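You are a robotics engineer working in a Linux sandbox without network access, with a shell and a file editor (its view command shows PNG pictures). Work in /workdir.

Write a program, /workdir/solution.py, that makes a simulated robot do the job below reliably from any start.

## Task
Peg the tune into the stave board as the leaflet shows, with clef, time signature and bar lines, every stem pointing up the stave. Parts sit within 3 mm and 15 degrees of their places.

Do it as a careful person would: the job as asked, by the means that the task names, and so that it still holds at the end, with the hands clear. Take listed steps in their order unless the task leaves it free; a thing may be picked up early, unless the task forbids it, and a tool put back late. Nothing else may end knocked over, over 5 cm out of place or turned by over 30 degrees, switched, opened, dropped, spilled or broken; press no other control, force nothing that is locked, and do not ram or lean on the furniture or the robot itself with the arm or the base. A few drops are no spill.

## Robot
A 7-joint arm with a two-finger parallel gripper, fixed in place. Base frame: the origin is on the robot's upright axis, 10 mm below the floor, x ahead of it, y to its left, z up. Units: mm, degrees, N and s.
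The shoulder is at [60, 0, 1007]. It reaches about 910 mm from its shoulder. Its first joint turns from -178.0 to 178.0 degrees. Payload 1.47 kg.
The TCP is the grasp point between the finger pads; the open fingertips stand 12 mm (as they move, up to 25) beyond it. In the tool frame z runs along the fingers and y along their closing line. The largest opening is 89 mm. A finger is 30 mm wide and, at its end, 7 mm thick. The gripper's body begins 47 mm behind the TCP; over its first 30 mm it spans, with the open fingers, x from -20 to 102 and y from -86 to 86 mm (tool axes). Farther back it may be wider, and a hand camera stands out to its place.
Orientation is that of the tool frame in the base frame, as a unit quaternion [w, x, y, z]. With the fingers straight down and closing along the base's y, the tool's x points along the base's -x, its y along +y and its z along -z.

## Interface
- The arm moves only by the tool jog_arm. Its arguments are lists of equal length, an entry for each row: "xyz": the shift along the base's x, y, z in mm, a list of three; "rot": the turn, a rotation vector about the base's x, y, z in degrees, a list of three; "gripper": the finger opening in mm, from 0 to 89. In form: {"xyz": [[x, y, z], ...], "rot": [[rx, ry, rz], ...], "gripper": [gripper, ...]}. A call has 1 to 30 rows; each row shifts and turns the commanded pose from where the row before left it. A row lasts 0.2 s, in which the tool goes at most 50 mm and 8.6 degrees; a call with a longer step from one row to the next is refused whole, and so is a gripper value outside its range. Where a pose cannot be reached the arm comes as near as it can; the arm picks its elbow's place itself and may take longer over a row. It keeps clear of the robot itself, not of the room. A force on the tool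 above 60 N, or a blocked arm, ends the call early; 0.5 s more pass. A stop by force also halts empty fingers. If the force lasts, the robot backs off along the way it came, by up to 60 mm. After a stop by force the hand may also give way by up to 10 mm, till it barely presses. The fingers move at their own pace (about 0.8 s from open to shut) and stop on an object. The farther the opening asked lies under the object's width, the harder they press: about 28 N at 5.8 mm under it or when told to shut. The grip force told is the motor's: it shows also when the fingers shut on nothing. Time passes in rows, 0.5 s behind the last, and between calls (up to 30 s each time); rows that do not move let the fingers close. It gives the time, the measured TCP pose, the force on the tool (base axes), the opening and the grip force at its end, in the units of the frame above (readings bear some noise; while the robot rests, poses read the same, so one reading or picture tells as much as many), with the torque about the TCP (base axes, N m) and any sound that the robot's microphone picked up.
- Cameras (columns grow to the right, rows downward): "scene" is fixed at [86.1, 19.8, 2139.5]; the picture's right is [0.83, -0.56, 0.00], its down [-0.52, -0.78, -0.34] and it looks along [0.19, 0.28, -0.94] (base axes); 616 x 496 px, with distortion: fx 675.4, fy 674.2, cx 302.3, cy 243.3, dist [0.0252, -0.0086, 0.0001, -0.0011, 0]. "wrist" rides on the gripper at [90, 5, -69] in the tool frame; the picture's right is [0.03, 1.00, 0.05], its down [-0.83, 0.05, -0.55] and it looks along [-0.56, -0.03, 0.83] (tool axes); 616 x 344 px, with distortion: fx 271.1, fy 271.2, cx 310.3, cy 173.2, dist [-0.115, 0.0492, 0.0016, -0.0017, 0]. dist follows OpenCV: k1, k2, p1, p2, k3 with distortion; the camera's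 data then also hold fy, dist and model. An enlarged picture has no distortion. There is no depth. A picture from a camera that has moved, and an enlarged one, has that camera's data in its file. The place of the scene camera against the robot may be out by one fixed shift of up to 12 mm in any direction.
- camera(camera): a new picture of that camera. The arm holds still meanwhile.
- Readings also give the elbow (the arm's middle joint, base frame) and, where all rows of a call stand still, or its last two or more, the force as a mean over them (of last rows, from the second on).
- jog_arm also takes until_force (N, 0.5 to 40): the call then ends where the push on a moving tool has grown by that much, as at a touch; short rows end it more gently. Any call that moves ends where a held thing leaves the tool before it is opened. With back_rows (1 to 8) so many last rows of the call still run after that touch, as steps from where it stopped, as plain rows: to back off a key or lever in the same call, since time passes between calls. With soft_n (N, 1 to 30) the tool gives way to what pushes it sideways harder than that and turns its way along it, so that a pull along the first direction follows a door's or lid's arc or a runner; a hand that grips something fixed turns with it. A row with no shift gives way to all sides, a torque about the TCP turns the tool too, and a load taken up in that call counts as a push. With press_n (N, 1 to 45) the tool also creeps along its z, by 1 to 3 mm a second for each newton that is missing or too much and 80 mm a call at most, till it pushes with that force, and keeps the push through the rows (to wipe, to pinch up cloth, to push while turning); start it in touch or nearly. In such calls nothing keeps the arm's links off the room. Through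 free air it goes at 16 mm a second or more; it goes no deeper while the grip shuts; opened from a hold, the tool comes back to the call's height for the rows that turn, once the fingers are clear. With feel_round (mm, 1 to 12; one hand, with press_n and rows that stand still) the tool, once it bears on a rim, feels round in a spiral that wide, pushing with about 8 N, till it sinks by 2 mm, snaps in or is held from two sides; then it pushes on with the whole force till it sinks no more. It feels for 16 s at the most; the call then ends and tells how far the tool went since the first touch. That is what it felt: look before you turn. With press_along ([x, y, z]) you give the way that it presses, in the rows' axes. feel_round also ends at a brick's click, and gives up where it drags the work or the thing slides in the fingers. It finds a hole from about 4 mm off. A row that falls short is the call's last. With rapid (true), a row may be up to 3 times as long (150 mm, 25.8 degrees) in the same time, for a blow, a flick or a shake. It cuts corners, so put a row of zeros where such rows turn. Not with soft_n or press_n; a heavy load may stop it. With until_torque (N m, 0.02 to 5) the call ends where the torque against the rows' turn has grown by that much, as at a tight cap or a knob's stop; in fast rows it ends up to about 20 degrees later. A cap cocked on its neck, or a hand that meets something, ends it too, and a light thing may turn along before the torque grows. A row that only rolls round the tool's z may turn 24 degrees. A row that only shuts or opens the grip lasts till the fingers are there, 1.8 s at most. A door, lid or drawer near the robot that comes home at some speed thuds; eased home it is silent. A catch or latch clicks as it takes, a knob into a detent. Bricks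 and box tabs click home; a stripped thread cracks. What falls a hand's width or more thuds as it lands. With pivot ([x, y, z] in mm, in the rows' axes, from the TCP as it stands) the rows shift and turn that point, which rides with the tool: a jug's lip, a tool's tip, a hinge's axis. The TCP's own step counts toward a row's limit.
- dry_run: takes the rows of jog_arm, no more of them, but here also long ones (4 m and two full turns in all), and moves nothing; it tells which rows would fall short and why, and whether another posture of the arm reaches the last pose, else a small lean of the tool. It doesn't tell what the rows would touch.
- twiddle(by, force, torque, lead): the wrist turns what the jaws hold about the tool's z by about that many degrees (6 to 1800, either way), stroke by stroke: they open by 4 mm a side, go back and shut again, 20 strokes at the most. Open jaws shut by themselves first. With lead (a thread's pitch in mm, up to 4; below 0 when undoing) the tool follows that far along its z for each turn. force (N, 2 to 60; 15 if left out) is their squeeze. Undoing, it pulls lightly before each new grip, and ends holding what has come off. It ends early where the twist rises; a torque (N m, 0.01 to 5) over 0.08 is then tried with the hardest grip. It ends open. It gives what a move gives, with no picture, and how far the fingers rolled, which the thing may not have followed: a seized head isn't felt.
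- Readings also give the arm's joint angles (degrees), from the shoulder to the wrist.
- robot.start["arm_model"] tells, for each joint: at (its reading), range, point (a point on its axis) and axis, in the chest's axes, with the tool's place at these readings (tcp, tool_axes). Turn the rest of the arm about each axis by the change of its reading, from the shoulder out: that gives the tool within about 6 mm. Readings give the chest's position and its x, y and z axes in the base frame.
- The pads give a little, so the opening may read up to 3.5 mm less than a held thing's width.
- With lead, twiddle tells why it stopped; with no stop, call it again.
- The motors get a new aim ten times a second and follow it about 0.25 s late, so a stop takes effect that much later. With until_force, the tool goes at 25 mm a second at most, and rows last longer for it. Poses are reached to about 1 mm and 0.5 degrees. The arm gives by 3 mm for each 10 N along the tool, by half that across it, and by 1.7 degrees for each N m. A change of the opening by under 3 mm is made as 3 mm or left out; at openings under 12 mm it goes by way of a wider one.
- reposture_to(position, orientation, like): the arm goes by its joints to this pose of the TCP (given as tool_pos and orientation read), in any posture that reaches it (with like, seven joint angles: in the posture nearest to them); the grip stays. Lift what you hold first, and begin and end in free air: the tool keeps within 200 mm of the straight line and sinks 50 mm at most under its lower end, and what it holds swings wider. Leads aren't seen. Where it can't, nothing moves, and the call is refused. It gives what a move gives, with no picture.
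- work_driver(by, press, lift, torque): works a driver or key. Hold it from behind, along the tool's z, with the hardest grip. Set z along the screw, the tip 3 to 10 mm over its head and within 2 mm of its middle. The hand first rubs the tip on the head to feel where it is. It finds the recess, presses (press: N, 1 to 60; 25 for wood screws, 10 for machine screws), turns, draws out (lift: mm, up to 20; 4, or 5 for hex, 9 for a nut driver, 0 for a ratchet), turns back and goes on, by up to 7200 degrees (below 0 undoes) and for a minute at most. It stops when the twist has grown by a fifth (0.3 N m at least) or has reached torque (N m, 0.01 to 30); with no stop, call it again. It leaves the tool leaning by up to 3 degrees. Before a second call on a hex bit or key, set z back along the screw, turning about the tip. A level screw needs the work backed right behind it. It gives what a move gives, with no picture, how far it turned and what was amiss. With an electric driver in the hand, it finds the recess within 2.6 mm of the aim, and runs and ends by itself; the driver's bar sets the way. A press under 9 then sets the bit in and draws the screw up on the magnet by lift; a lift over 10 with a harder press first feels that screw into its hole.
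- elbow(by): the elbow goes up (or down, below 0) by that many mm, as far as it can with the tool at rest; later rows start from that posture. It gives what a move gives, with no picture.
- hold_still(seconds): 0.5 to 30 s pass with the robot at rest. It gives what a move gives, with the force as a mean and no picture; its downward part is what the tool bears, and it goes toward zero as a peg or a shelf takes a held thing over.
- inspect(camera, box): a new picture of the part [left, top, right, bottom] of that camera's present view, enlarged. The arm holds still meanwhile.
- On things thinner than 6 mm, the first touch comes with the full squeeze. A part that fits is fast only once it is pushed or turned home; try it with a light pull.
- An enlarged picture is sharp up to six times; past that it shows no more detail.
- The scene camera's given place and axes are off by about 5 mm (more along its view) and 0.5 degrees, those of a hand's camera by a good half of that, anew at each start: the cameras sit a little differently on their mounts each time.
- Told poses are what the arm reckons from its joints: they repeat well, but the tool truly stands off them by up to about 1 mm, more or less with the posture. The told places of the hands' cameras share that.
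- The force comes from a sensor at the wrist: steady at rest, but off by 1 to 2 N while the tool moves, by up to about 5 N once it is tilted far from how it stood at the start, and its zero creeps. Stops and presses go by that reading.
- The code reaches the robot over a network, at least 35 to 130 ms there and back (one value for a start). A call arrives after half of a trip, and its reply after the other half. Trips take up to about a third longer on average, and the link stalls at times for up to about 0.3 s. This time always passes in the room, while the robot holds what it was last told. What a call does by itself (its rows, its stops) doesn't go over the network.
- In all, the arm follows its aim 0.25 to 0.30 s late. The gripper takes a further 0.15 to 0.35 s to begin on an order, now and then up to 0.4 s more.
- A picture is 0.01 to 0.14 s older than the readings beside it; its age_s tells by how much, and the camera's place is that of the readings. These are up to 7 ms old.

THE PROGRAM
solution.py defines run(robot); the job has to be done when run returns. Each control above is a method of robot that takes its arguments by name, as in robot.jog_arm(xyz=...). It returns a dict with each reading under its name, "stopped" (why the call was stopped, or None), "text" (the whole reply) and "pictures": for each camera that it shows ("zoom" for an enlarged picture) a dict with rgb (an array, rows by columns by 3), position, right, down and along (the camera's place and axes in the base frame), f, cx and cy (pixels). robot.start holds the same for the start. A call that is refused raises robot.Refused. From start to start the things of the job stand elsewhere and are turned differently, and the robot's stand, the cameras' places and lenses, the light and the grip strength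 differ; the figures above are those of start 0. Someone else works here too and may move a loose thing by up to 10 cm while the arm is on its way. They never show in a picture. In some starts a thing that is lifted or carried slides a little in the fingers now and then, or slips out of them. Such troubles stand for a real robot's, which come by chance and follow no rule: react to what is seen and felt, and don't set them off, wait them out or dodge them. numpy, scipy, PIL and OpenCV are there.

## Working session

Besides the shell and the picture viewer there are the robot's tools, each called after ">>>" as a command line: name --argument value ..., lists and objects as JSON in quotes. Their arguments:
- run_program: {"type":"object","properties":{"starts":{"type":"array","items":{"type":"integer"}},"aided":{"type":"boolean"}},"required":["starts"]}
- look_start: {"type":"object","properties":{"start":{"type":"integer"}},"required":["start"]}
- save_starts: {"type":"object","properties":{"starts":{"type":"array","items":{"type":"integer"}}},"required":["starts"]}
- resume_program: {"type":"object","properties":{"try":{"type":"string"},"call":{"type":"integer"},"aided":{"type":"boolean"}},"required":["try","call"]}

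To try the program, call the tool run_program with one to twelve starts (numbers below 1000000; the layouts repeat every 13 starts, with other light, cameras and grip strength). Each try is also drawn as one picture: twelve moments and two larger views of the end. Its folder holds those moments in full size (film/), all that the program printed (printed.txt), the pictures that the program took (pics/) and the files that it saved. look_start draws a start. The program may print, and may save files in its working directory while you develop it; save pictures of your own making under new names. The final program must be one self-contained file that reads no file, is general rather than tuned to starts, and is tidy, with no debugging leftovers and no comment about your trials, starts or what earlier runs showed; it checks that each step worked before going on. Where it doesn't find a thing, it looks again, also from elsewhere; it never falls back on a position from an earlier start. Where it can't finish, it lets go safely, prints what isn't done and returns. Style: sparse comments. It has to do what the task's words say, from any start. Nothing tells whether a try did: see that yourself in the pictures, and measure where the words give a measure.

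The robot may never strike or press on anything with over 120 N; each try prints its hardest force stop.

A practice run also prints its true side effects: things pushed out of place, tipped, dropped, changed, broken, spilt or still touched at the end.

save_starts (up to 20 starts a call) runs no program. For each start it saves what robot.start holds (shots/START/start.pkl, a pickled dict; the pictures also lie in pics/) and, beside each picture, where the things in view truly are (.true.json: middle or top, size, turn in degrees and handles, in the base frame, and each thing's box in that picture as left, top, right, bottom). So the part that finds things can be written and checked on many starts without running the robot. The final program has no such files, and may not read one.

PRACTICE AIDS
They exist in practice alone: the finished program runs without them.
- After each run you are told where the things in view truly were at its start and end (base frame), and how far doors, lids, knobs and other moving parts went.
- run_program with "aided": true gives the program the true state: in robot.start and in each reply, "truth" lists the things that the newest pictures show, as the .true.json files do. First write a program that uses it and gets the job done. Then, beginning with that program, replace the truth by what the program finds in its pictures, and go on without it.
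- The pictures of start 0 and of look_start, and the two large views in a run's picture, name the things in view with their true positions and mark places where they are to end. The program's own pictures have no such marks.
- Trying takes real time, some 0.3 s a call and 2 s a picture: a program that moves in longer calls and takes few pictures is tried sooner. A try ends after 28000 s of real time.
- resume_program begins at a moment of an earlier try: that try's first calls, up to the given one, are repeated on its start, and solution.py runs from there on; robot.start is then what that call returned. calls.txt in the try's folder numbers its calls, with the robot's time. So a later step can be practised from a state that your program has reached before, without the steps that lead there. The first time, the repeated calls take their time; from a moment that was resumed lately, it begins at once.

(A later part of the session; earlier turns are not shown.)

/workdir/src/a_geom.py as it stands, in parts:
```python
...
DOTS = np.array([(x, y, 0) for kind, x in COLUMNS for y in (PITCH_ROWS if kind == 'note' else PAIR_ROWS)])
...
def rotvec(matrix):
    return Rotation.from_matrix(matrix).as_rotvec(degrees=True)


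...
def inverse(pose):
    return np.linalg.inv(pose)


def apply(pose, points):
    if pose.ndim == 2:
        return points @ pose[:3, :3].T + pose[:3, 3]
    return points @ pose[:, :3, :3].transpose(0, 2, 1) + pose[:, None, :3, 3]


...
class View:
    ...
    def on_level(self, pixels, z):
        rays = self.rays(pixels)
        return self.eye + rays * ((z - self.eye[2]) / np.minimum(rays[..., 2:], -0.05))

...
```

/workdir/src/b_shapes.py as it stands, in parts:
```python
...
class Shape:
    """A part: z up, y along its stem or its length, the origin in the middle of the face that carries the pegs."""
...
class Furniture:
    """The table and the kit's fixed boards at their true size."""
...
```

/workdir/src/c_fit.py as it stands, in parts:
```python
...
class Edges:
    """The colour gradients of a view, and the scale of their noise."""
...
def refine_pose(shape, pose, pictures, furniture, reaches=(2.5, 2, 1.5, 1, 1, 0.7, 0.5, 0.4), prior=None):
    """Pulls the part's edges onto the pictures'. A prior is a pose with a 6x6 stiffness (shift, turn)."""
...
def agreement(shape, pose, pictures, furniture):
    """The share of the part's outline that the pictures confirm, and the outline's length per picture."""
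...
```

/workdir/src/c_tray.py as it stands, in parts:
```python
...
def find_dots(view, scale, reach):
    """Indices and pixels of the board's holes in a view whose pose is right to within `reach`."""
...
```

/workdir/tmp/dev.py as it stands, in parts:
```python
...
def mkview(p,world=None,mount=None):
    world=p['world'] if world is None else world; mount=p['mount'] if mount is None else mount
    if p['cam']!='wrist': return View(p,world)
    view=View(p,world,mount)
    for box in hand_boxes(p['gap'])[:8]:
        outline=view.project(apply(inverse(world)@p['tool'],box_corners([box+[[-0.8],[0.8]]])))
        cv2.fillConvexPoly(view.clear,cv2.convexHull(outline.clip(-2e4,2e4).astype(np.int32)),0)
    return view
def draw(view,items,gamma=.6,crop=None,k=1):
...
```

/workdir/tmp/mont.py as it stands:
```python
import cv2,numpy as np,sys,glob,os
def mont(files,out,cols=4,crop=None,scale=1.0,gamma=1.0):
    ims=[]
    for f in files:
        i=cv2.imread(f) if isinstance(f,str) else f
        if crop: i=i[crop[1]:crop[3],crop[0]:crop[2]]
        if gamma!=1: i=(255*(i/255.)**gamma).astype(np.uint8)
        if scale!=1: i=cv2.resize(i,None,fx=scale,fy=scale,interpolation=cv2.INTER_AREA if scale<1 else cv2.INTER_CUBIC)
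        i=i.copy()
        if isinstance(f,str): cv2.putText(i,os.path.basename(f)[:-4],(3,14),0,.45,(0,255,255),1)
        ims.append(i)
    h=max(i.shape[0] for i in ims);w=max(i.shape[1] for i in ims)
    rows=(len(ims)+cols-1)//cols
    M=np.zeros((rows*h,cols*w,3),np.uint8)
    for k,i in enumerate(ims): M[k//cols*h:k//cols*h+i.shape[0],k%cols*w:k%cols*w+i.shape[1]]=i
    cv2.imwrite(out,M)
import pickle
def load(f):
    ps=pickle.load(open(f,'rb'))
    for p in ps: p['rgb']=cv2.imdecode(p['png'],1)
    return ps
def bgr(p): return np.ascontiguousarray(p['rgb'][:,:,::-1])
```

```bash
cd /workdir && cat runs/008_start0/log.txt | cut -c1-220 | head -170
```

```text
fine [448.4  534.03 758.02] -41.684530589080076 0.9629942047386243 [ 2.61 -0.89  3.75] [ 0.05 -0.2   0.02] 48.4
found clef 0.86 [298.1  -19.27  -8.13] tilt 1.5 yaw -0.0 up 5
transfer m9.8 w31.2 phi0 10>9 sh0.0 x-231,4
   #36 jog_ 67.8 {'until_force': 4} [297.31 -21.7   24.38] F [ 0.1 -0.1  0.3] gap 38.4 0.1 [53, 52, -35, 82, 40, 47, -42]  
   #37 jog_ 68.7  [297.66 -21.8   20.58] F [ 0.3 -0.2  0.2] gap 38.4 0.1 [52, 52, -34, 82, 40, 47, -44]  
   #38 jog_ 69.7  [297.59 -21.86  20.68] F [ 0.1 -0.1  0.4] gap 38.4 0.0 [53, 53, -35, 82, 40, 47, -43]  
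   #39 jog_ 70.8  [297.45 -21.71  21.68] F [ 0.1 -0.   0.5] gap 38.4 0.1 [52, 53, -34, 82, 40, 48, -43]  
goal [297.37 -21.74  20.87]
   #40 jog_ 72.3  [297.54 -21.5   21.78] F [-0.5 -0.7  3. ] gap 30.8 24.0 [52, 53, -34, 82, 40, 48, -43]  
   #42 jog_ 74.2  [297.16 -21.84  41.78] F [ 0.2 -0.1 -0.2] gap 30.8 24.1 [54, 51, -37, 82, 40, 50, -42]  
   #43 jog_ 78.2  [-230.66    2.65   44.68] F [ 0.3 -0.2 -0.3] gap 30.8 24.0 [94, 61, -36, 62, 32, 56, 12]  
   #44 jog_ 79.2  [-231.72    2.64   43.68] F [ 0.1 -0.1  0.1] gap 30.8 24.0 [93, 62, -36, 61, 32, 57, 12]  
   #45 jog_ 80.2  [-231.64    2.71   42.68] F [0.2 0.1 0.1] gap 30.8 23.4 [93, 62, -36, 61, 32, 57, 11]  
   #46 jog_ 81.2  [-231.79    2.57   42.58] F [-0.1 -0.3  0. ] gap 30.8 23.8 [94, 61, -36, 62, 32, 56, 12]  
goal [-231.48    2.65   29.92]
   #48 jog_ 83.2 {'until_force': 4} [-231.01    2.6    38.58] F [ 0.1 -0.3  0.3] gap 30.8 24.1 [93, 62, -36, 62, 32, 56, 12]  stopped in row 7: touch
   #49 hold 84.2 {'seconds': 0.5} [-231.15    2.75   38.78] F [ 0.3 -0.2  0. ] gap 30.8 23.5 [93, 62, -36, 62, 32, 56, 12]  
   #51 jog_ 85.9  [-231.22    2.68   38.68] F [ 0.4 -0.2  0.3] gap 38.0 0.1 [93, 62, -36, 62, 32, 56, 12]  
   #52 jog_ 87.3  [-231.42   -3.26   68.18] F [ 0.2 -0.2  0.2] gap 38.0 0.0 [94, 58, -36, 64, 31, 58, 12]  
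target [-231.6     4.81    0.  ] 0.0
found clef 0.79 [-231.7    4.6   -0.8] tilt 1.0 yaw 0.1 up 9
found whole 0.58 [-308.32 -246.58  -18.65] tilt 3.6 yaw 124.3 up -38
transfer m10.3 w18.3 phi19 -3>0 sh0.0 x211,-24
   #68 jog_ 111.8 {'until_force': 4} [-309.52 -248.62   12.38] F [ 0.2 -0.4  0.2] gap 25.6 0.0 [107, 32, -17, 111, 10, 37, -107]  
   #69 jog_ 112.8  [-308.15 -248.06    8.28] F [ 0.1 -0.6  0.1] gap 25.6 0.1 [107, 32, -17, 111, 10, 36, -107]  
   #70 jog_ 113.8  [-308.51 -248.25    9.48] F [ 0.2 -0.4  0.1] gap 25.6 0.1 [107, 32, -16, 111, 10, 36, -108]  
   #71 jog_ 114.8  [-308.59 -248.32    8.08] F [ 0.3 -0.4 -0.1] gap 25.6 0.1 [107, 32, -16, 111, 10, 36, -107]  
goal [-308.46 -248.29    8.7 ]
   #72 jog_ 116.6  [-308.01 -248.21    7.78] F [ 0.2 -0.4  0.2] gap 18.4 22.5 [107, 32, -17, 111, 10, 36, -107]  
   #74 jog_ 118.5  [-308.17 -248.48   28.08] F [ 0.5 -0.4  0.1] gap 18.4 23.2 [109, 30, -19, 111, 10, 38, -107]  
   #75 jog_ 123.9  [211.26 -25.22  42.48] F [ 0.3 -0.5  0.1] gap 18.4 22.8 [62, 54, -41, 76, 36, 63, -52]  
   #76 jog_ 124.9  [211.13 -23.87  39.08] F [ 0.2 -0.5  0.1] gap 18.4 22.8 [62, 54, -41, 76, 36, 63, -51]  
   #77 jog_ 125.9  [211.19 -23.94  39.18] F [ 0.  -0.5  0.1] gap 18.4 22.9 [62, 54, -41, 76, 36, 63, -51]  
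   #78 jog_ 126.9  [211.2  -25.    40.28] F [-0.  -0.6  0. ] gap 18.4 22.8 [62, 54, -41, 76, 36, 63, -51]  
goal [211.45 -24.34  26.48]
   #80 jog_ 128.8 {'until_force': 4} [211.55 -25.09  35.18] F [-0.1 -0.5  0.5] gap 18.4 22.7 [62, 54, -40, 77, 36, 62, -51]  stopped in row 7: touch
   #81 hold 129.9 {'seconds': 0.5} [211.63 -25.03  35.18] F [-0.1 -0.6  0. ] gap 18.4 23.1 [62, 54, -40, 77, 36, 62, -51]  
   #83 jog_ 131.6  [211.63 -25.03  35.18] F [ 0.2 -0.6  0. ] gap 24.8 0.1 [62, 54, -40, 77, 36, 62, -51]  
   #84 jog_ 133.0  [211.98 -24.98  65.68] F [-0.  -0.6 -0.1] gap 25.2 0.1 [62, 52, -41, 76, 34, 65, -50]  
target [211.38 -24.07   0.  ] 0.0
found whole 0.49 [211.51 -24.26  -3.32] tilt 0.2 yaw -3.7 up -21
found bar 0.83 [351.17 -19.12  -7.8 ] tilt 0.6 yaw 180.0 up -167
transfer m9.1 w4.8 phi0 0>0 sh0.0 x184,4
   #101 jog_ 163.3 {'until_force': 4} [350.57 -20.61  22.38] F [ 0.7 -0.6  0.5] gap 13.2 0.2 [50, 74, -60, 54, 58, 77, 136]  
   #102 jog_ 164.3  [351.3  -20.23  19.08] F [ 0.3 -0.8  0.2] gap 13.2 0.1 [50, 74, -60, 54, 58, 76, 136]  
   #103 jog_ 165.3  [350.   -20.58  19.38] F [ 0.4 -0.8  0.2] gap 13.2 0.0 [50, 74, -60, 54, 58, 76, 136]  
   #104 jog_ 166.3  [351.44 -21.44  19.28] F [ 0.4 -0.6  0.1] gap 13.2 0.1 [50, 74, -60, 54, 58, 76, 136]  
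goal [350.87 -20.69  19.25]
   #105 jog_ 168.1  [351.37 -21.51  19.28] F [ 0.2 -0.6  0.1] gap 4.8 26.2 [50, 74, -60, 54, 58, 76, 136]  
   #107 jog_ 170.0  [351.79 -21.53  39.28] F [ 0.4 -0.6 -0.1] gap 4.8 26.0 [50, 72, -60, 54, 57, 78, 136]  
   #108 jog_ 176.6  [185.13   7.88  43.78] F [ 0.2 -0.9  0. ] gap 4.8 25.9 [62, 60, -43, 65, 39, 68, -28]  
   #109 jog_ 177.6  [184.44   6.86  39.38] F [ 0.5 -0.7  0.2] gap 4.8 26.1 [62, 60, -43, 66, 40, 68, -28]  
   #110 jog_ 178.6  [184.39   7.22  39.88] F [ 0.1 -0.9  0. ] gap 4.8 27.0 [62, 60, -43, 66, 40, 68, -28]  
goal [184.38   7.14  27.08]
   #112 jog_ 181.3 {'until_force': 4} [183.97   7.39  26.98] F [ 0.4 -0.6  2.4] gap 4.8 26.8 [62, 61, -42, 66, 40, 67, -28]  
   #113 hold 182.3 {'seconds': 0.5} [183.95   7.1   26.98] F [ 0.4 -0.9  2.6] gap 4.8 26.6 [62, 61, -42, 66, 40, 67, -28]  
   #115 jog_ 184.0  [184.03   7.17  25.98] F [ 0.2 -0.9  0.1] gap 12.8 0.1 [62, 61, -42, 66, 40, 66, -28]  
   #116 jog_ 185.4  [184.31   7.15  56.18] F [ 0.3 -0.9  0. ] gap 12.8 0.1 [62, 59, -43, 65, 38, 69, -28]  
target [184.41   4.81   0.  ] 0.0
found bar 0.76 [184.35   4.95  -0.15] tilt 0.5 yaw -179.7 up -170
found quarter 0.77 [-187.91 -101.81   -9.5 ] tilt 3.1 yaw -123.4 up 92
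transfer m9.8 w14.1 phi110 -6>-4 sh0.0 x157,-43
   #132 jog_ 212.0 {'until_force': 4} [-187.98  -98.21   22.68] F [ 0.2 -0.9 -0.1] gap 20.8 0.1 [95, 50, -32, 80, 29, 64, 22]  
   #133 jog_ 213.0  [-189.05  -99.56   20.58] F [ 0.3 -0.7 -0.2] gap 20.8 0.0 [95, 50, -32, 80, 29, 64, 22]  
   #134 jog_ 214.0  [-189.2   -98.49   19.78] F [ 0.2 -0.6  0. ] gap 20.8 0.0 [95, 51, -32, 80, 29, 64, 22]  
   #135 jog_ 215.0  [-189.13  -99.63   19.78] F [ 0.2 -0.8 -0.3] gap 20.8 0.1 [95, 50, -32, 81, 29, 64, 22]  
goal [-188.84  -99.12   19.96]
   #136 jog_ 216.6  [-189.13  -99.63   19.78] F [ 0.2 -0.7 -0.4] gap 14.4 16.6 [95, 50, -32, 80, 29, 64, 22]  
   #138 jog_ 218.5  [-188.69  -99.37   39.98] F [ 0.5 -0.7 -0.5] gap 14.4 17.6 [96, 49, -34, 80, 29, 66, 22]  
   #139 jog_ 223.9  [156.27 -42.86  45.18] F [ 0.2 -0.7  0. ] gap 14.4 16.1 [57, 40, -20, 92, 11, 48, -123]  
   #140 jog_ 224.9  [156.4  -44.21  42.98] F [ 0.2 -0.6  0.1] gap 14.4 16.9 [57, 40, -20, 91, 10, 49, -123]  
   #141 jog_ 225.9  [155.26 -43.22  41.88] F [ 0.3 -0.7  0.1] gap 14.4 16.3 [57, 40, -20, 92, 11, 48, -123]  
   #142 jog_ 226.9  [156.83 -44.09  42.88] F [ 0.3 -0.4 -0.1] gap 14.4 16.2 [57, 40, -19, 92, 11, 48, -123]  
goal [156.18 -43.8   29.36]
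   #144 jog_ 228.9 {'until_force': 4} [156.3  -43.5   37.88] F [ 0.1 -0.6 -0.2] gap 14.4 17.3 [56, 40, -19, 92, 11, 48, -124]  stopped in row 7: touch
   #145 hold 229.9 {'seconds': 0.5} [156.45 -43.36  38.08] F [-0.  -0.6  0. ] gap 14.4 16.5 [56, 40, -19, 92, 11, 48, -124]  
   #147 jog_ 231.6  [156.45 -43.36  38.08] F [ 0.3 -0.7  0. ] gap 21.2 0.1 [56, 40, -19, 92, 11, 48, -124]  
   #148 jog_ 233.0  [154.17 -44.86  68.28] F [ 0.3 -0.5  0. ] gap 21.2 0.1 [57, 37, -19, 91, 9, 51, -123]  
target [157.45 -43.33   0.  ] 0.0
found quarter 0.80 [157.56 -43.55  -0.66] tilt 0.6 yaw 0.3 up -6
found quarter 0.80 [416.16 -96.84 -18.82] tilt 90.8 yaw -161.4 up 179
   #162 repo 255.3  [ 440.68 -174.29  101.88] F [ 0.5 -0.3  0. ] gap 88.8 0.1 [3, 28, 1, 101, 32, 46, -36]  
transfer m9.8 w14.2 phi-80 -10>9 sh0.0 x326,-183
   #165 jog_ 261.1 {'until_force': 4} [425.34 -98.11   5.58] F [ 0.3 -0.4  0. ] gap 20.8 0.1 [20, 49, -9, 80, 22, 48, 22]  
   #166 jog_ 262.1  [425.31 -97.33   3.08] F [ 0.4 -0.6 -0.1] gap 20.8 0.1 [20, 50, -9, 80, 22, 47, 22]  
   #167 jog_ 263.1  [424.31 -97.55   3.38] F [ 0.4 -0.4 -0.2] gap 20.8 0.0 [20, 50, -9, 80, 22, 47, 22]  
   #168 jog_ 264.1  [425.46 -98.4    2.28] F [ 0.3 -0.5 -0.1] gap 20.8 0.0 [20, 50, -9, 80, 22, 47, 22]  
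goal [424.95 -97.71   2.7 ]
   #169 jog_ 266.2  [425.46 -98.4    2.38] F [ 0.3 -0.4 -0.2] gap 14.4 27.5 [20, 50, -9, 80, 22, 47, 22]  
   #171 jog_ 268.1  [425.55 -98.05  22.38] F [ 0.5 -0.7 -0.2] gap 14.4 28.2 [20, 48, -10, 80, 21, 49, 22]  
   #172 jog_ 270.5  [ 334.28 -186.82   37.68] F [ 0.3 -0.3 -0.3] gap 14.4 28.0 [31, 24, -14, 120, 22, 30, 42]  
   #173 jog_ 271.6  [ 334.34 -187.04   35.58] F [-0.  -0.4 -0.2] gap 14.4 28.0 [31, 24, -14, 120, 22, 30, 43]  
   #174 jog_ 272.6  [ 334.27 -186.97   34.68] F [ 0.1 -0.4  0. ] gap 14.4 27.6 [31, 24, -14, 120, 22, 29, 43]  
   #175 jog_ 273.6  [ 335.24 -187.3    35.38] F [ 0.2 -0.5 -0.3] gap 14.4 27.7 [31, 24, -14, 119, 22, 30, 43]  
goal [ 334.46 -187.04   22.2 ]
   #177 jog_ 276.0 {'until_force': 4} [ 334.8  -186.36   22.58] F [ 0.6 -0.5  1.7] gap 14.4 27.3 [32, 26, -15, 119, 24, 29, 41]  
   #178 hold 277.1 {'seconds': 0.5} [ 334.58 -186.56   22.58] F [ 1.  -0.1  2.5] gap 14.4 27.4 [32, 26, -15, 119, 24, 29, 41]  
   #180 jog_ 278.7  [ 334.36 -186.62   21.68] F [ 0.3 -0.4  0.1] gap 21.2 0.0 [32, 26, -15, 119, 24, 29, 41]  
   #181 jog_ 279.9  [ 333.77 -191.96   51.58] F [ 0.2 -0.4  0. ] gap 21.2 0.0 [34, 22, -17, 120, 22, 32, 43]  
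target [ 326.55 -183.18    0.74] 63.43494882292201
found quarter 0.80 [ 325.73 -182.63    0.97] tilt 89.8 yaw -55.6 up -179
transfer m6.6 w14.6 phi-90 -34>54 sh0.0 x126,-14
   #191 jog_ 295.7 {'until_force': 4} [ 355.04 -181.86   16.08] F [ 0.7 -1.5 -0.6] gap 21.6 0.0 [22, 51, -22, 78, 41, 84, 30]  
   #192 jog_ 296.7  [ 355.25 -183.01   12.88] F [ 0.7 -1.7 -0.3] gap 21.6 0.1 [22, 52, -22, 78, 41, 84, 30]  
   #193 jog_ 297.7  [ 354.4  -183.1    13.18] F [ 0.5 -1.7 -0.4] gap 21.6 0.0 [22, 52, -22, 78, 41, 84, 30]  
goal [ 354.55 -182.9    13.05]
   #194 jog_ 299.9  [ 354.4  -183.1    13.28] F [ 0.5 -1.7 -0.1] gap 14.8 28.3 [22, 52, -22, 78, 41, 84, 30]  
   #196 jog_ 301.8  [ 353.91 -183.     32.88] F [ 0.5 -1.7 -0.6] gap 14.8 27.7 [22, 50, -22, 78, 40, 86, 31]  
   #197 jog_ 306.0  [115.48 -14.64  45.08] F [ 0.3 -0.   1.3] gap 14.8 28.0 [90, 68, -50, 73, -9, 64, 107]  
   #198 jog_ 307.0  [114.33 -14.86  41.88] F [0.4 0.1 1.3] gap 14.8 28.0 [90, 69, -50, 73, -9, 64, 107]  
   #199 jog_ 308.0  [114.11 -13.85  41.78] F [0.2 0.1 1.3] gap 14.8 28.1 [90, 69, -50, 72, -9, 64, 107]  
   #200 jog_ 309.0  [114.67 -15.09  41.58] F [ 0.3 -0.   1.2] gap 14.8 27.5 [90, 69, -49, 73, -9, 64, 107]  
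goal [114.43 -14.5   28.72]
   #202 jog_ 312.0 {'until_force': 4} [114.22 -14.29  28.98] F [ 0.3 -0.1  1.8] gap 14.8 28.1 [90, 70, -49, 73, -9, 62, 108]  stopped in row 10: touch
   #203 hold 313.1 {'seconds': 0.5} [114.3  -14.22  28.98] F [ 0.3 -0.2  1.5] gap 14.8 27.6 [90, 70, -49, 73, -9, 62, 108]  
   #205 jog_ 314.8  [114.3  -14.22  28.98] F [0.1 0.1 1.1] gap 21.6 0.0 [89, 70, -49, 73, -9, 62, 108]  
   #206 jog_ 316.2  [ 89.37 -14.19  46.58] F [0.1 0.2 1.2] gap 21.6 0.1 [91, 69, -49, 71, -9, 66, 108]  
target [126.63 -14.44   0.  ] 0.0
found quarter 0.81 [126.9  -14.04  -0.02] tilt 0.9 yaw 0.3 up 39
found half 0.69 [ 214.76 -107.86  -10.08] tilt 90.7 yaw 31.0 up 179
transfer m9.3 w14.6 phi90 1>0 sh0.0 x326,-183
   #222 jog_ 345.0 {'until_force': 4} [ 214.02 -109.67   13.78] F [ 0.2 -0.9  0.1] gap 21.2 0.1 [48, 34, -16, 106, 13, 41, -16]  
   #223 jog_ 346.0  [ 213.96 -109.45   11.98] F [ 0.3 -0.9  0. ] gap 21.2 0.0 [48, 35, -16, 105, 12, 41, -16]  
   #224 jog_ 347.0  [ 214.96 -109.37   10.78] F [ 0.2 -1.   0. ] gap 21.2 0.0 [48, 35, -16, 105, 12, 41, -16]  
   #225 jog_ 348.0  [ 214.1  -110.8    10.58] F [ 0.2 -1.   0. ] gap 21.2 0.0 [48, 34, -16, 106, 13, 40, -16]  
goal [ 214.19 -109.72   11.12]
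   #226 jog_ 350.2  [ 213.86 -109.94   10.88] F [ 0.2 -1.   0.1] gap 14.8 27.8 [48, 34, -16, 106, 13, 40, -16]  
   #228 jog_ 352.0  [ 213.63 -110.28   30.28] F [ 0.1 -1.  -0.3] gap 14.8 27.8 [48, 32, -16, 106, 12, 43, -15]  
   #229 jog_ 356.6  [ 328.5  -182.73   38.08] F [ 0.3 -0.9 -0.2] gap 14.8 28.2 [25, 27, -6, 111, 4, 42, -121]  
   #230 jog_ 357.6  [ 328.88 -182.26   35.48] F [ 0.1 -1.1  0. ] gap 14.8 27.9 [24, 28, -5, 110, 4, 42, -122]  
   #231 jog_ 358.6  [ 328.61 -183.31   34.18] F [ 0.4 -1.1  0. ] gap 14.8 27.6 [24, 27, -5, 112, 4, 41, -122]  
   #232 jog_ 359.6  [ 327.68 -183.47   35.08] F [ 0.3 -1.1 -0.1] gap 14.8 27.5 [24, 27, -5, 111, 4, 42, -122]  
goal [ 328.47 -183.16   21.73]
   #234 jog_ 362.7 {'until_force': 4} [ 329.   -182.55   22.78] F [ 0.3 -0.9  0.6] gap 14.8 27.8 [24, 29, -5, 111, 4, 40, -122]  stopped in row 9: touch
   #235 hold 363.7 {'seconds': 0.5} [ 329.   -182.55   22.78] F [ 0.2 -1.   0.4] gap 14.8 28.0 [24, 29, -5, 111, 4, 40, -122]  
   #237 jog_ 365.4  [ 329.   -182.55   22.78] F [ 0.6 -1.   0. ] gap 21.6 0.1 [24, 29, -5, 111, 4, 41, -121]  
   #238 jog_ 366.8  [ 328.87 -182.4    52.98] F [ 0.3 -0.9  0. ] gap 21.6 0.0 [24, 26, -5, 110, 3, 45, -121]  
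target [ 326.55 -183.18    0.74] 63.43494882292201
found half 0.75 [ 327.98 -182.32    1.08] tilt 89.7 yaw 14.7 up 179
transfer m6.6 w14.2 phi-80 -31>59 sh0.0 x11,-14
   #248 jog_ 384.4 {'until_force': 4} [ 356.98 -184.95   18.08] F [ 0.8 -1.5 -0.5] gap 21.6 0.0 [28, 44, -28, 92, 50, 73, 18]  
   #249 jog_ 385.4  [ 355.21 -184.92   14.48] F [ 0.8 -1.5 -0.5] gap 21.6 0.0 [28, 45, -28, 92, 50, 73, 18]  
   #250 jog_ 386.4  [ 355.36 -184.93   14.58] F [ 0.7 -1.4 -0.6] gap 21.6 0.0 [28, 45, -28, 92, 50, 73, 18]  
   #251 jog_ 387.4  [ 355.68 -185.44   15.58] F [ 0.6 -1.4 -0.3] gap 21.6 0.0 [28, 44, -28, 92, 50, 72, 18]  
goal [ 355.61 -185.03   14.79]
   #252 jog_ 389.0  [ 355.68 -185.44   15.58] F [ 0.8 -1.5 -0.5] gap 14.4 18.2 [28, 44, -28, 92, 50, 72, 18]  
   #254 jog_ 390.9  [ 355.81 -185.59   35.28] F [ 0.7 -1.4 -0.3] gap 14.4 17.7 [28, 42, -28, 93, 48, 74, 19]  
   #255 jog_ 395.3  [ -3.41 -16.47  43.68] F [0.4 0.1 1.4] gap 14.4 17.7 [103, 74, -55, 70, -6, 66, 107]  
   #256 jog_ 396.3  [ -3.42 -16.61  40.78] F [ 0.4 -0.   1.2] gap 14.4 17.6 [103, 75, -55, 70, -6, 66, 107]  
   #257 jog_ 397.3  [ -3.41 -17.67  41.48] F [0.4 0.1 1.5] gap 14.4 18.3 [103, 74, -55, 71, -6, 65, 107]  
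   #258 jog_ 398.3  [ -3.28 -16.62  40.38] F [0.1 0.1 1.3] gap 14.4 17.6 [102, 75, -55, 69, -6, 67, 107]  
goal [ -3.33 -16.96  27.81]
   #260 jog_ 401.5 {'until_force': 4} [ -3.64 -16.81  28.18] F [ 0.4 -0.   1.9] gap 14.4 17.6 [102, 76, -54, 69, -6, 66, 108]  stopped in row 10: touch
   #261 hold 402.6 {'seconds': 0.5} [ -3.64 -16.81  28.18] F [ 0.5 -0.1  1.6] gap 14.4 18.3 [102, 76, -54, 69, -6, 66, 108]  
   #263 jog_ 404.3  [ -3.64 -16.81  28.18] F [0.3 0.1 1.2] gap 21.6 0.0 [102, 76, -54, 69, -6, 66, 108]  
   #264 jog_ 405.5  [-28.87 -20.66  42.78] F [ 0.4 -0.   1.5] gap 21.6 0.0 [103, 76, -54, 66, -6, 70, 108]  
target [ 11.07 -14.44   0.  ] 0.0
found half 0.68 [ 11.33 -14.36   0.34] tilt 0.7 yaw -0.5 up -68
```

```bash
cd /workdir && cat > tmp/t_hand.py <<'EOF'
exec(open('/workdir/tmp/dev.py').read())
ps=load('runs/008_start0/pics.pkl'); ims=[]
s=ps[-1]['scale']; F=Furniture(s)
for p in ps:
    if p['tag'][0] in('pre','shut','hover','down'):
        tag,kind,pose=p['tag']; sh=Shape(kind,s); v=mkview(p); e=[Edges(v)]
        tool=inverse(p['world'])@p['tool']; R=tool[:3,:3]
        K=np.zeros((6,6)); K[:3,:3]=R@np.diag([.3,.3,.3])@R.T; K[3:,3:]=R@np.diag([100,100,100])@R.T
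        q=refine_pose(sh,pose,e,F,prior=(pose,K))
        d=(apply(q,sh.middle)-apply(pose,sh.middle))
        dots,px=find_dots(v,s,4)
        off=np.median(v.on_level(px,0)-DOTS[dots]*s,0) if len(dots) else None
        print(tag,kind,'%.2f %d -> %.2f %d'%(*agreement(sh,pose,e,F),*agreement(sh,q,e,F)),d@R,rotvec(q[:3,:3]@pose[:3,:3].T)@R,len(dots),off)
        if tag in('pre','hover'): ims.append(draw(v,[(sh,q)]))
mont(ims,'tmp/m1.png',4,scale=.8)
EOF
python3 tmp/t_hand.py; python3 - <<'EOF'
import pickle
s=pickle.load(open('/workdir/shots/0/start.pkl','rb')); print(s['arm_model']['range'])
ps=pickle.load(open('/workdir/runs/008_start0/pics.pkl','rb')); print(ps[0]['truth'][:2],[t['name'] for t in ps[0]['truth']])
EOF
```

```text
pre clef 0.85 140 -> 0.90 140 [ 0.36 -0.04 -0.53] [1.28 0.13 0.23] 8 [-0.2   0.13  0.  ]
shut clef 0.82 96 -> 0.88 96 [ 0.39  0.03 -0.22] [ 1.15 -0.18  0.17] 8 [-0.43  0.06  0.  ]
hover clef 0.65 96 -> 0.72 96 [ 0.51 -0.11 -0.21] [1.13 0.12 0.15] 20 [-0.43 -0.28  0.  ]
down clef 0.48 97 -> 0.63 99 [ 1.15 -0.64 -1.58] [1.31 1.61 0.49] 19 [-0.12 -0.05  0.  ]
pre whole 0.42 81 -> 0.80 83 [-0.2   0.25 -0.87] [1.72 2.56 1.17] 0 None
shut whole 0.35 54 -> 0.74 54 [-0.51 -0.09 -1.34] [0.15 1.77 0.36] 0 None
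hover whole 0.31 55 -> 0.79 54 [-0.33  0.06 -1.12] [-1.09  2.17  1.16] 0 None
down whole 0.33 49 -> 0.80 54 [-0.29 -0.06 -1.23] [-0.92  2.24  1.17] 0 None
pre bar 0.73 106 -> 0.89 106 [-0.18  0.11 -0.19] [2.07 0.19 0.1 ] 0 None
shut bar 0.69 35 -> 0.80 34 [-0.25 -0.01 -0.19] [-1.19  0.25  0.14] 0 None
hover bar 0.73 42 -> 0.75 39 [-0.14 -0.29 -0.03] [2.06 0.26 0.12] 18 [-0.39 -0.07  0.  ]
down bar 0.73 35 -> 0.81 33 [-0.04  0.05  0.03] [1.51 0.24 0.1 ] 13 [-0.35 -0.28  0.  ]
pre quarter 0.77 71 -> 0.81 70 [-0.05 -0.13  0.28] [ 0.45 -0.56 -0.17] 0 None
shut quarter 0.79 44 -> 0.84 43 [-0.4   0.09 -0.06] [ 0.33  0.49 -0.1 ] 0 None
hover quarter 0.57 42 -> 0.75 44 [-0.72 -0.13  0.03] [ 0.06  0.4  -0.2 ] 0 None
down quarter 0.64 38 -> 0.83 38 [-0.58  0.05 -0.32] [-0.1   1.05  0.06] 0 None
pre quarter 0.80 90 -> 0.84 90 [-0.46  0.05  0.07] [-0.08  0.87 -0.21] 0 None
shut quarter 0.75 43 -> 0.82 43 [-0.62 -0.06  0.09] [-0.07  0.73  0.54] 0 None
hover quarter 0.61 46 -> 0.87 44 [-0.79  0.1  -0.11] [0.06 1.45 0.11] 0 None
down quarter 0.48 47 -> 0.85 43 [-0.97  0.09 -0.29] [0.02 1.4  0.19] 0 None
pre quarter 0.83 74 -> 0.87 74 [ 0.07  0.16 -0.28] [ 0.17 -0.16  0.14] 0 None
shut quarter 0.82 42 -> 0.83 41 [0.04 0.03 0.51] [ 0.86  3.19 -0.49] 0 None
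hover quarter 0.82 42 -> 0.87 41 [-0.03  0.14  0.22] [ 0.75  2.5  -0.16] 0 None
down quarter 0.80 42 -> 0.86 42 [-0.1   0.37  0.14] [ 0.71  2.35 -0.04] 0 None
pre half 0.80 101 -> 0.82 101 [ 0.06  0.04 -0.01] [0.69 0.48 0.23] 0 None
shut half 0.76 75 -> 0.83 77 [-0.18  0.03 -0.17] [1.39 0.79 0.71] 0 None
hover half 0.65 77 -> 0.82 78 [-0.45 -0.01 -0.37] [1.46 0.38 0.44] 0 None
down half 0.57 77 -> 0.85 75 [-0.48 -0.14 -0.56] [1.28 0.54 0.27] 0 None
pre half 0.81 115 -> 0.88 115 [ 0.34  0.32 -0.48] [-0.41 -0.6  -0.  ] 0 None
shut half 0.82 71 -> 0.74 78 [ 0.08 -0.17  0.34] [ 1.19  2.92 -0.08] 0 None
hover half 0.75 72 -> 0.87 73 [ 0.03  0.41 -0.11] [-0.38 -0.67  0.03] 0 None
down half 0.79 73 -> 0.89 73 [0.06 0.14 0.07] [-0.49 -1.33  0.72] 0 None
[[-175.0, 175.0], [-116.0, 118.0], [-175.0, 175.0], [-3.0, 181.0], [-175.0, 175.0], [-95.0, 178.0], [-175.0, 175.0]]
[{'name': 'quarter note', 'centre': [118.0, 586.0, 753.0], 'size': [18.0, 54.0, 25.0], 'yaw': -37.0, 'tilt': 1, 'foot_top_z': [740.0, 766.0]}, {'name': 'quarter note', 'centre': [-13.0, 672.0, 739.0], 'size': [18.0, 54.0, 25.0], 'yaw': 10.0, 'tilt': 90, 'foot_top_z': [730.0, 748.0]}] ['quarter note', 'quarter note', 'quarter note', 'quarter note', 'half note', 'half note', 'quarter note', 'quarter note', 'quarter note', 'quarter note', 'whole note', 'treble clef', 'time signature', 'bar line', 'bar line', 'bar line']
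```

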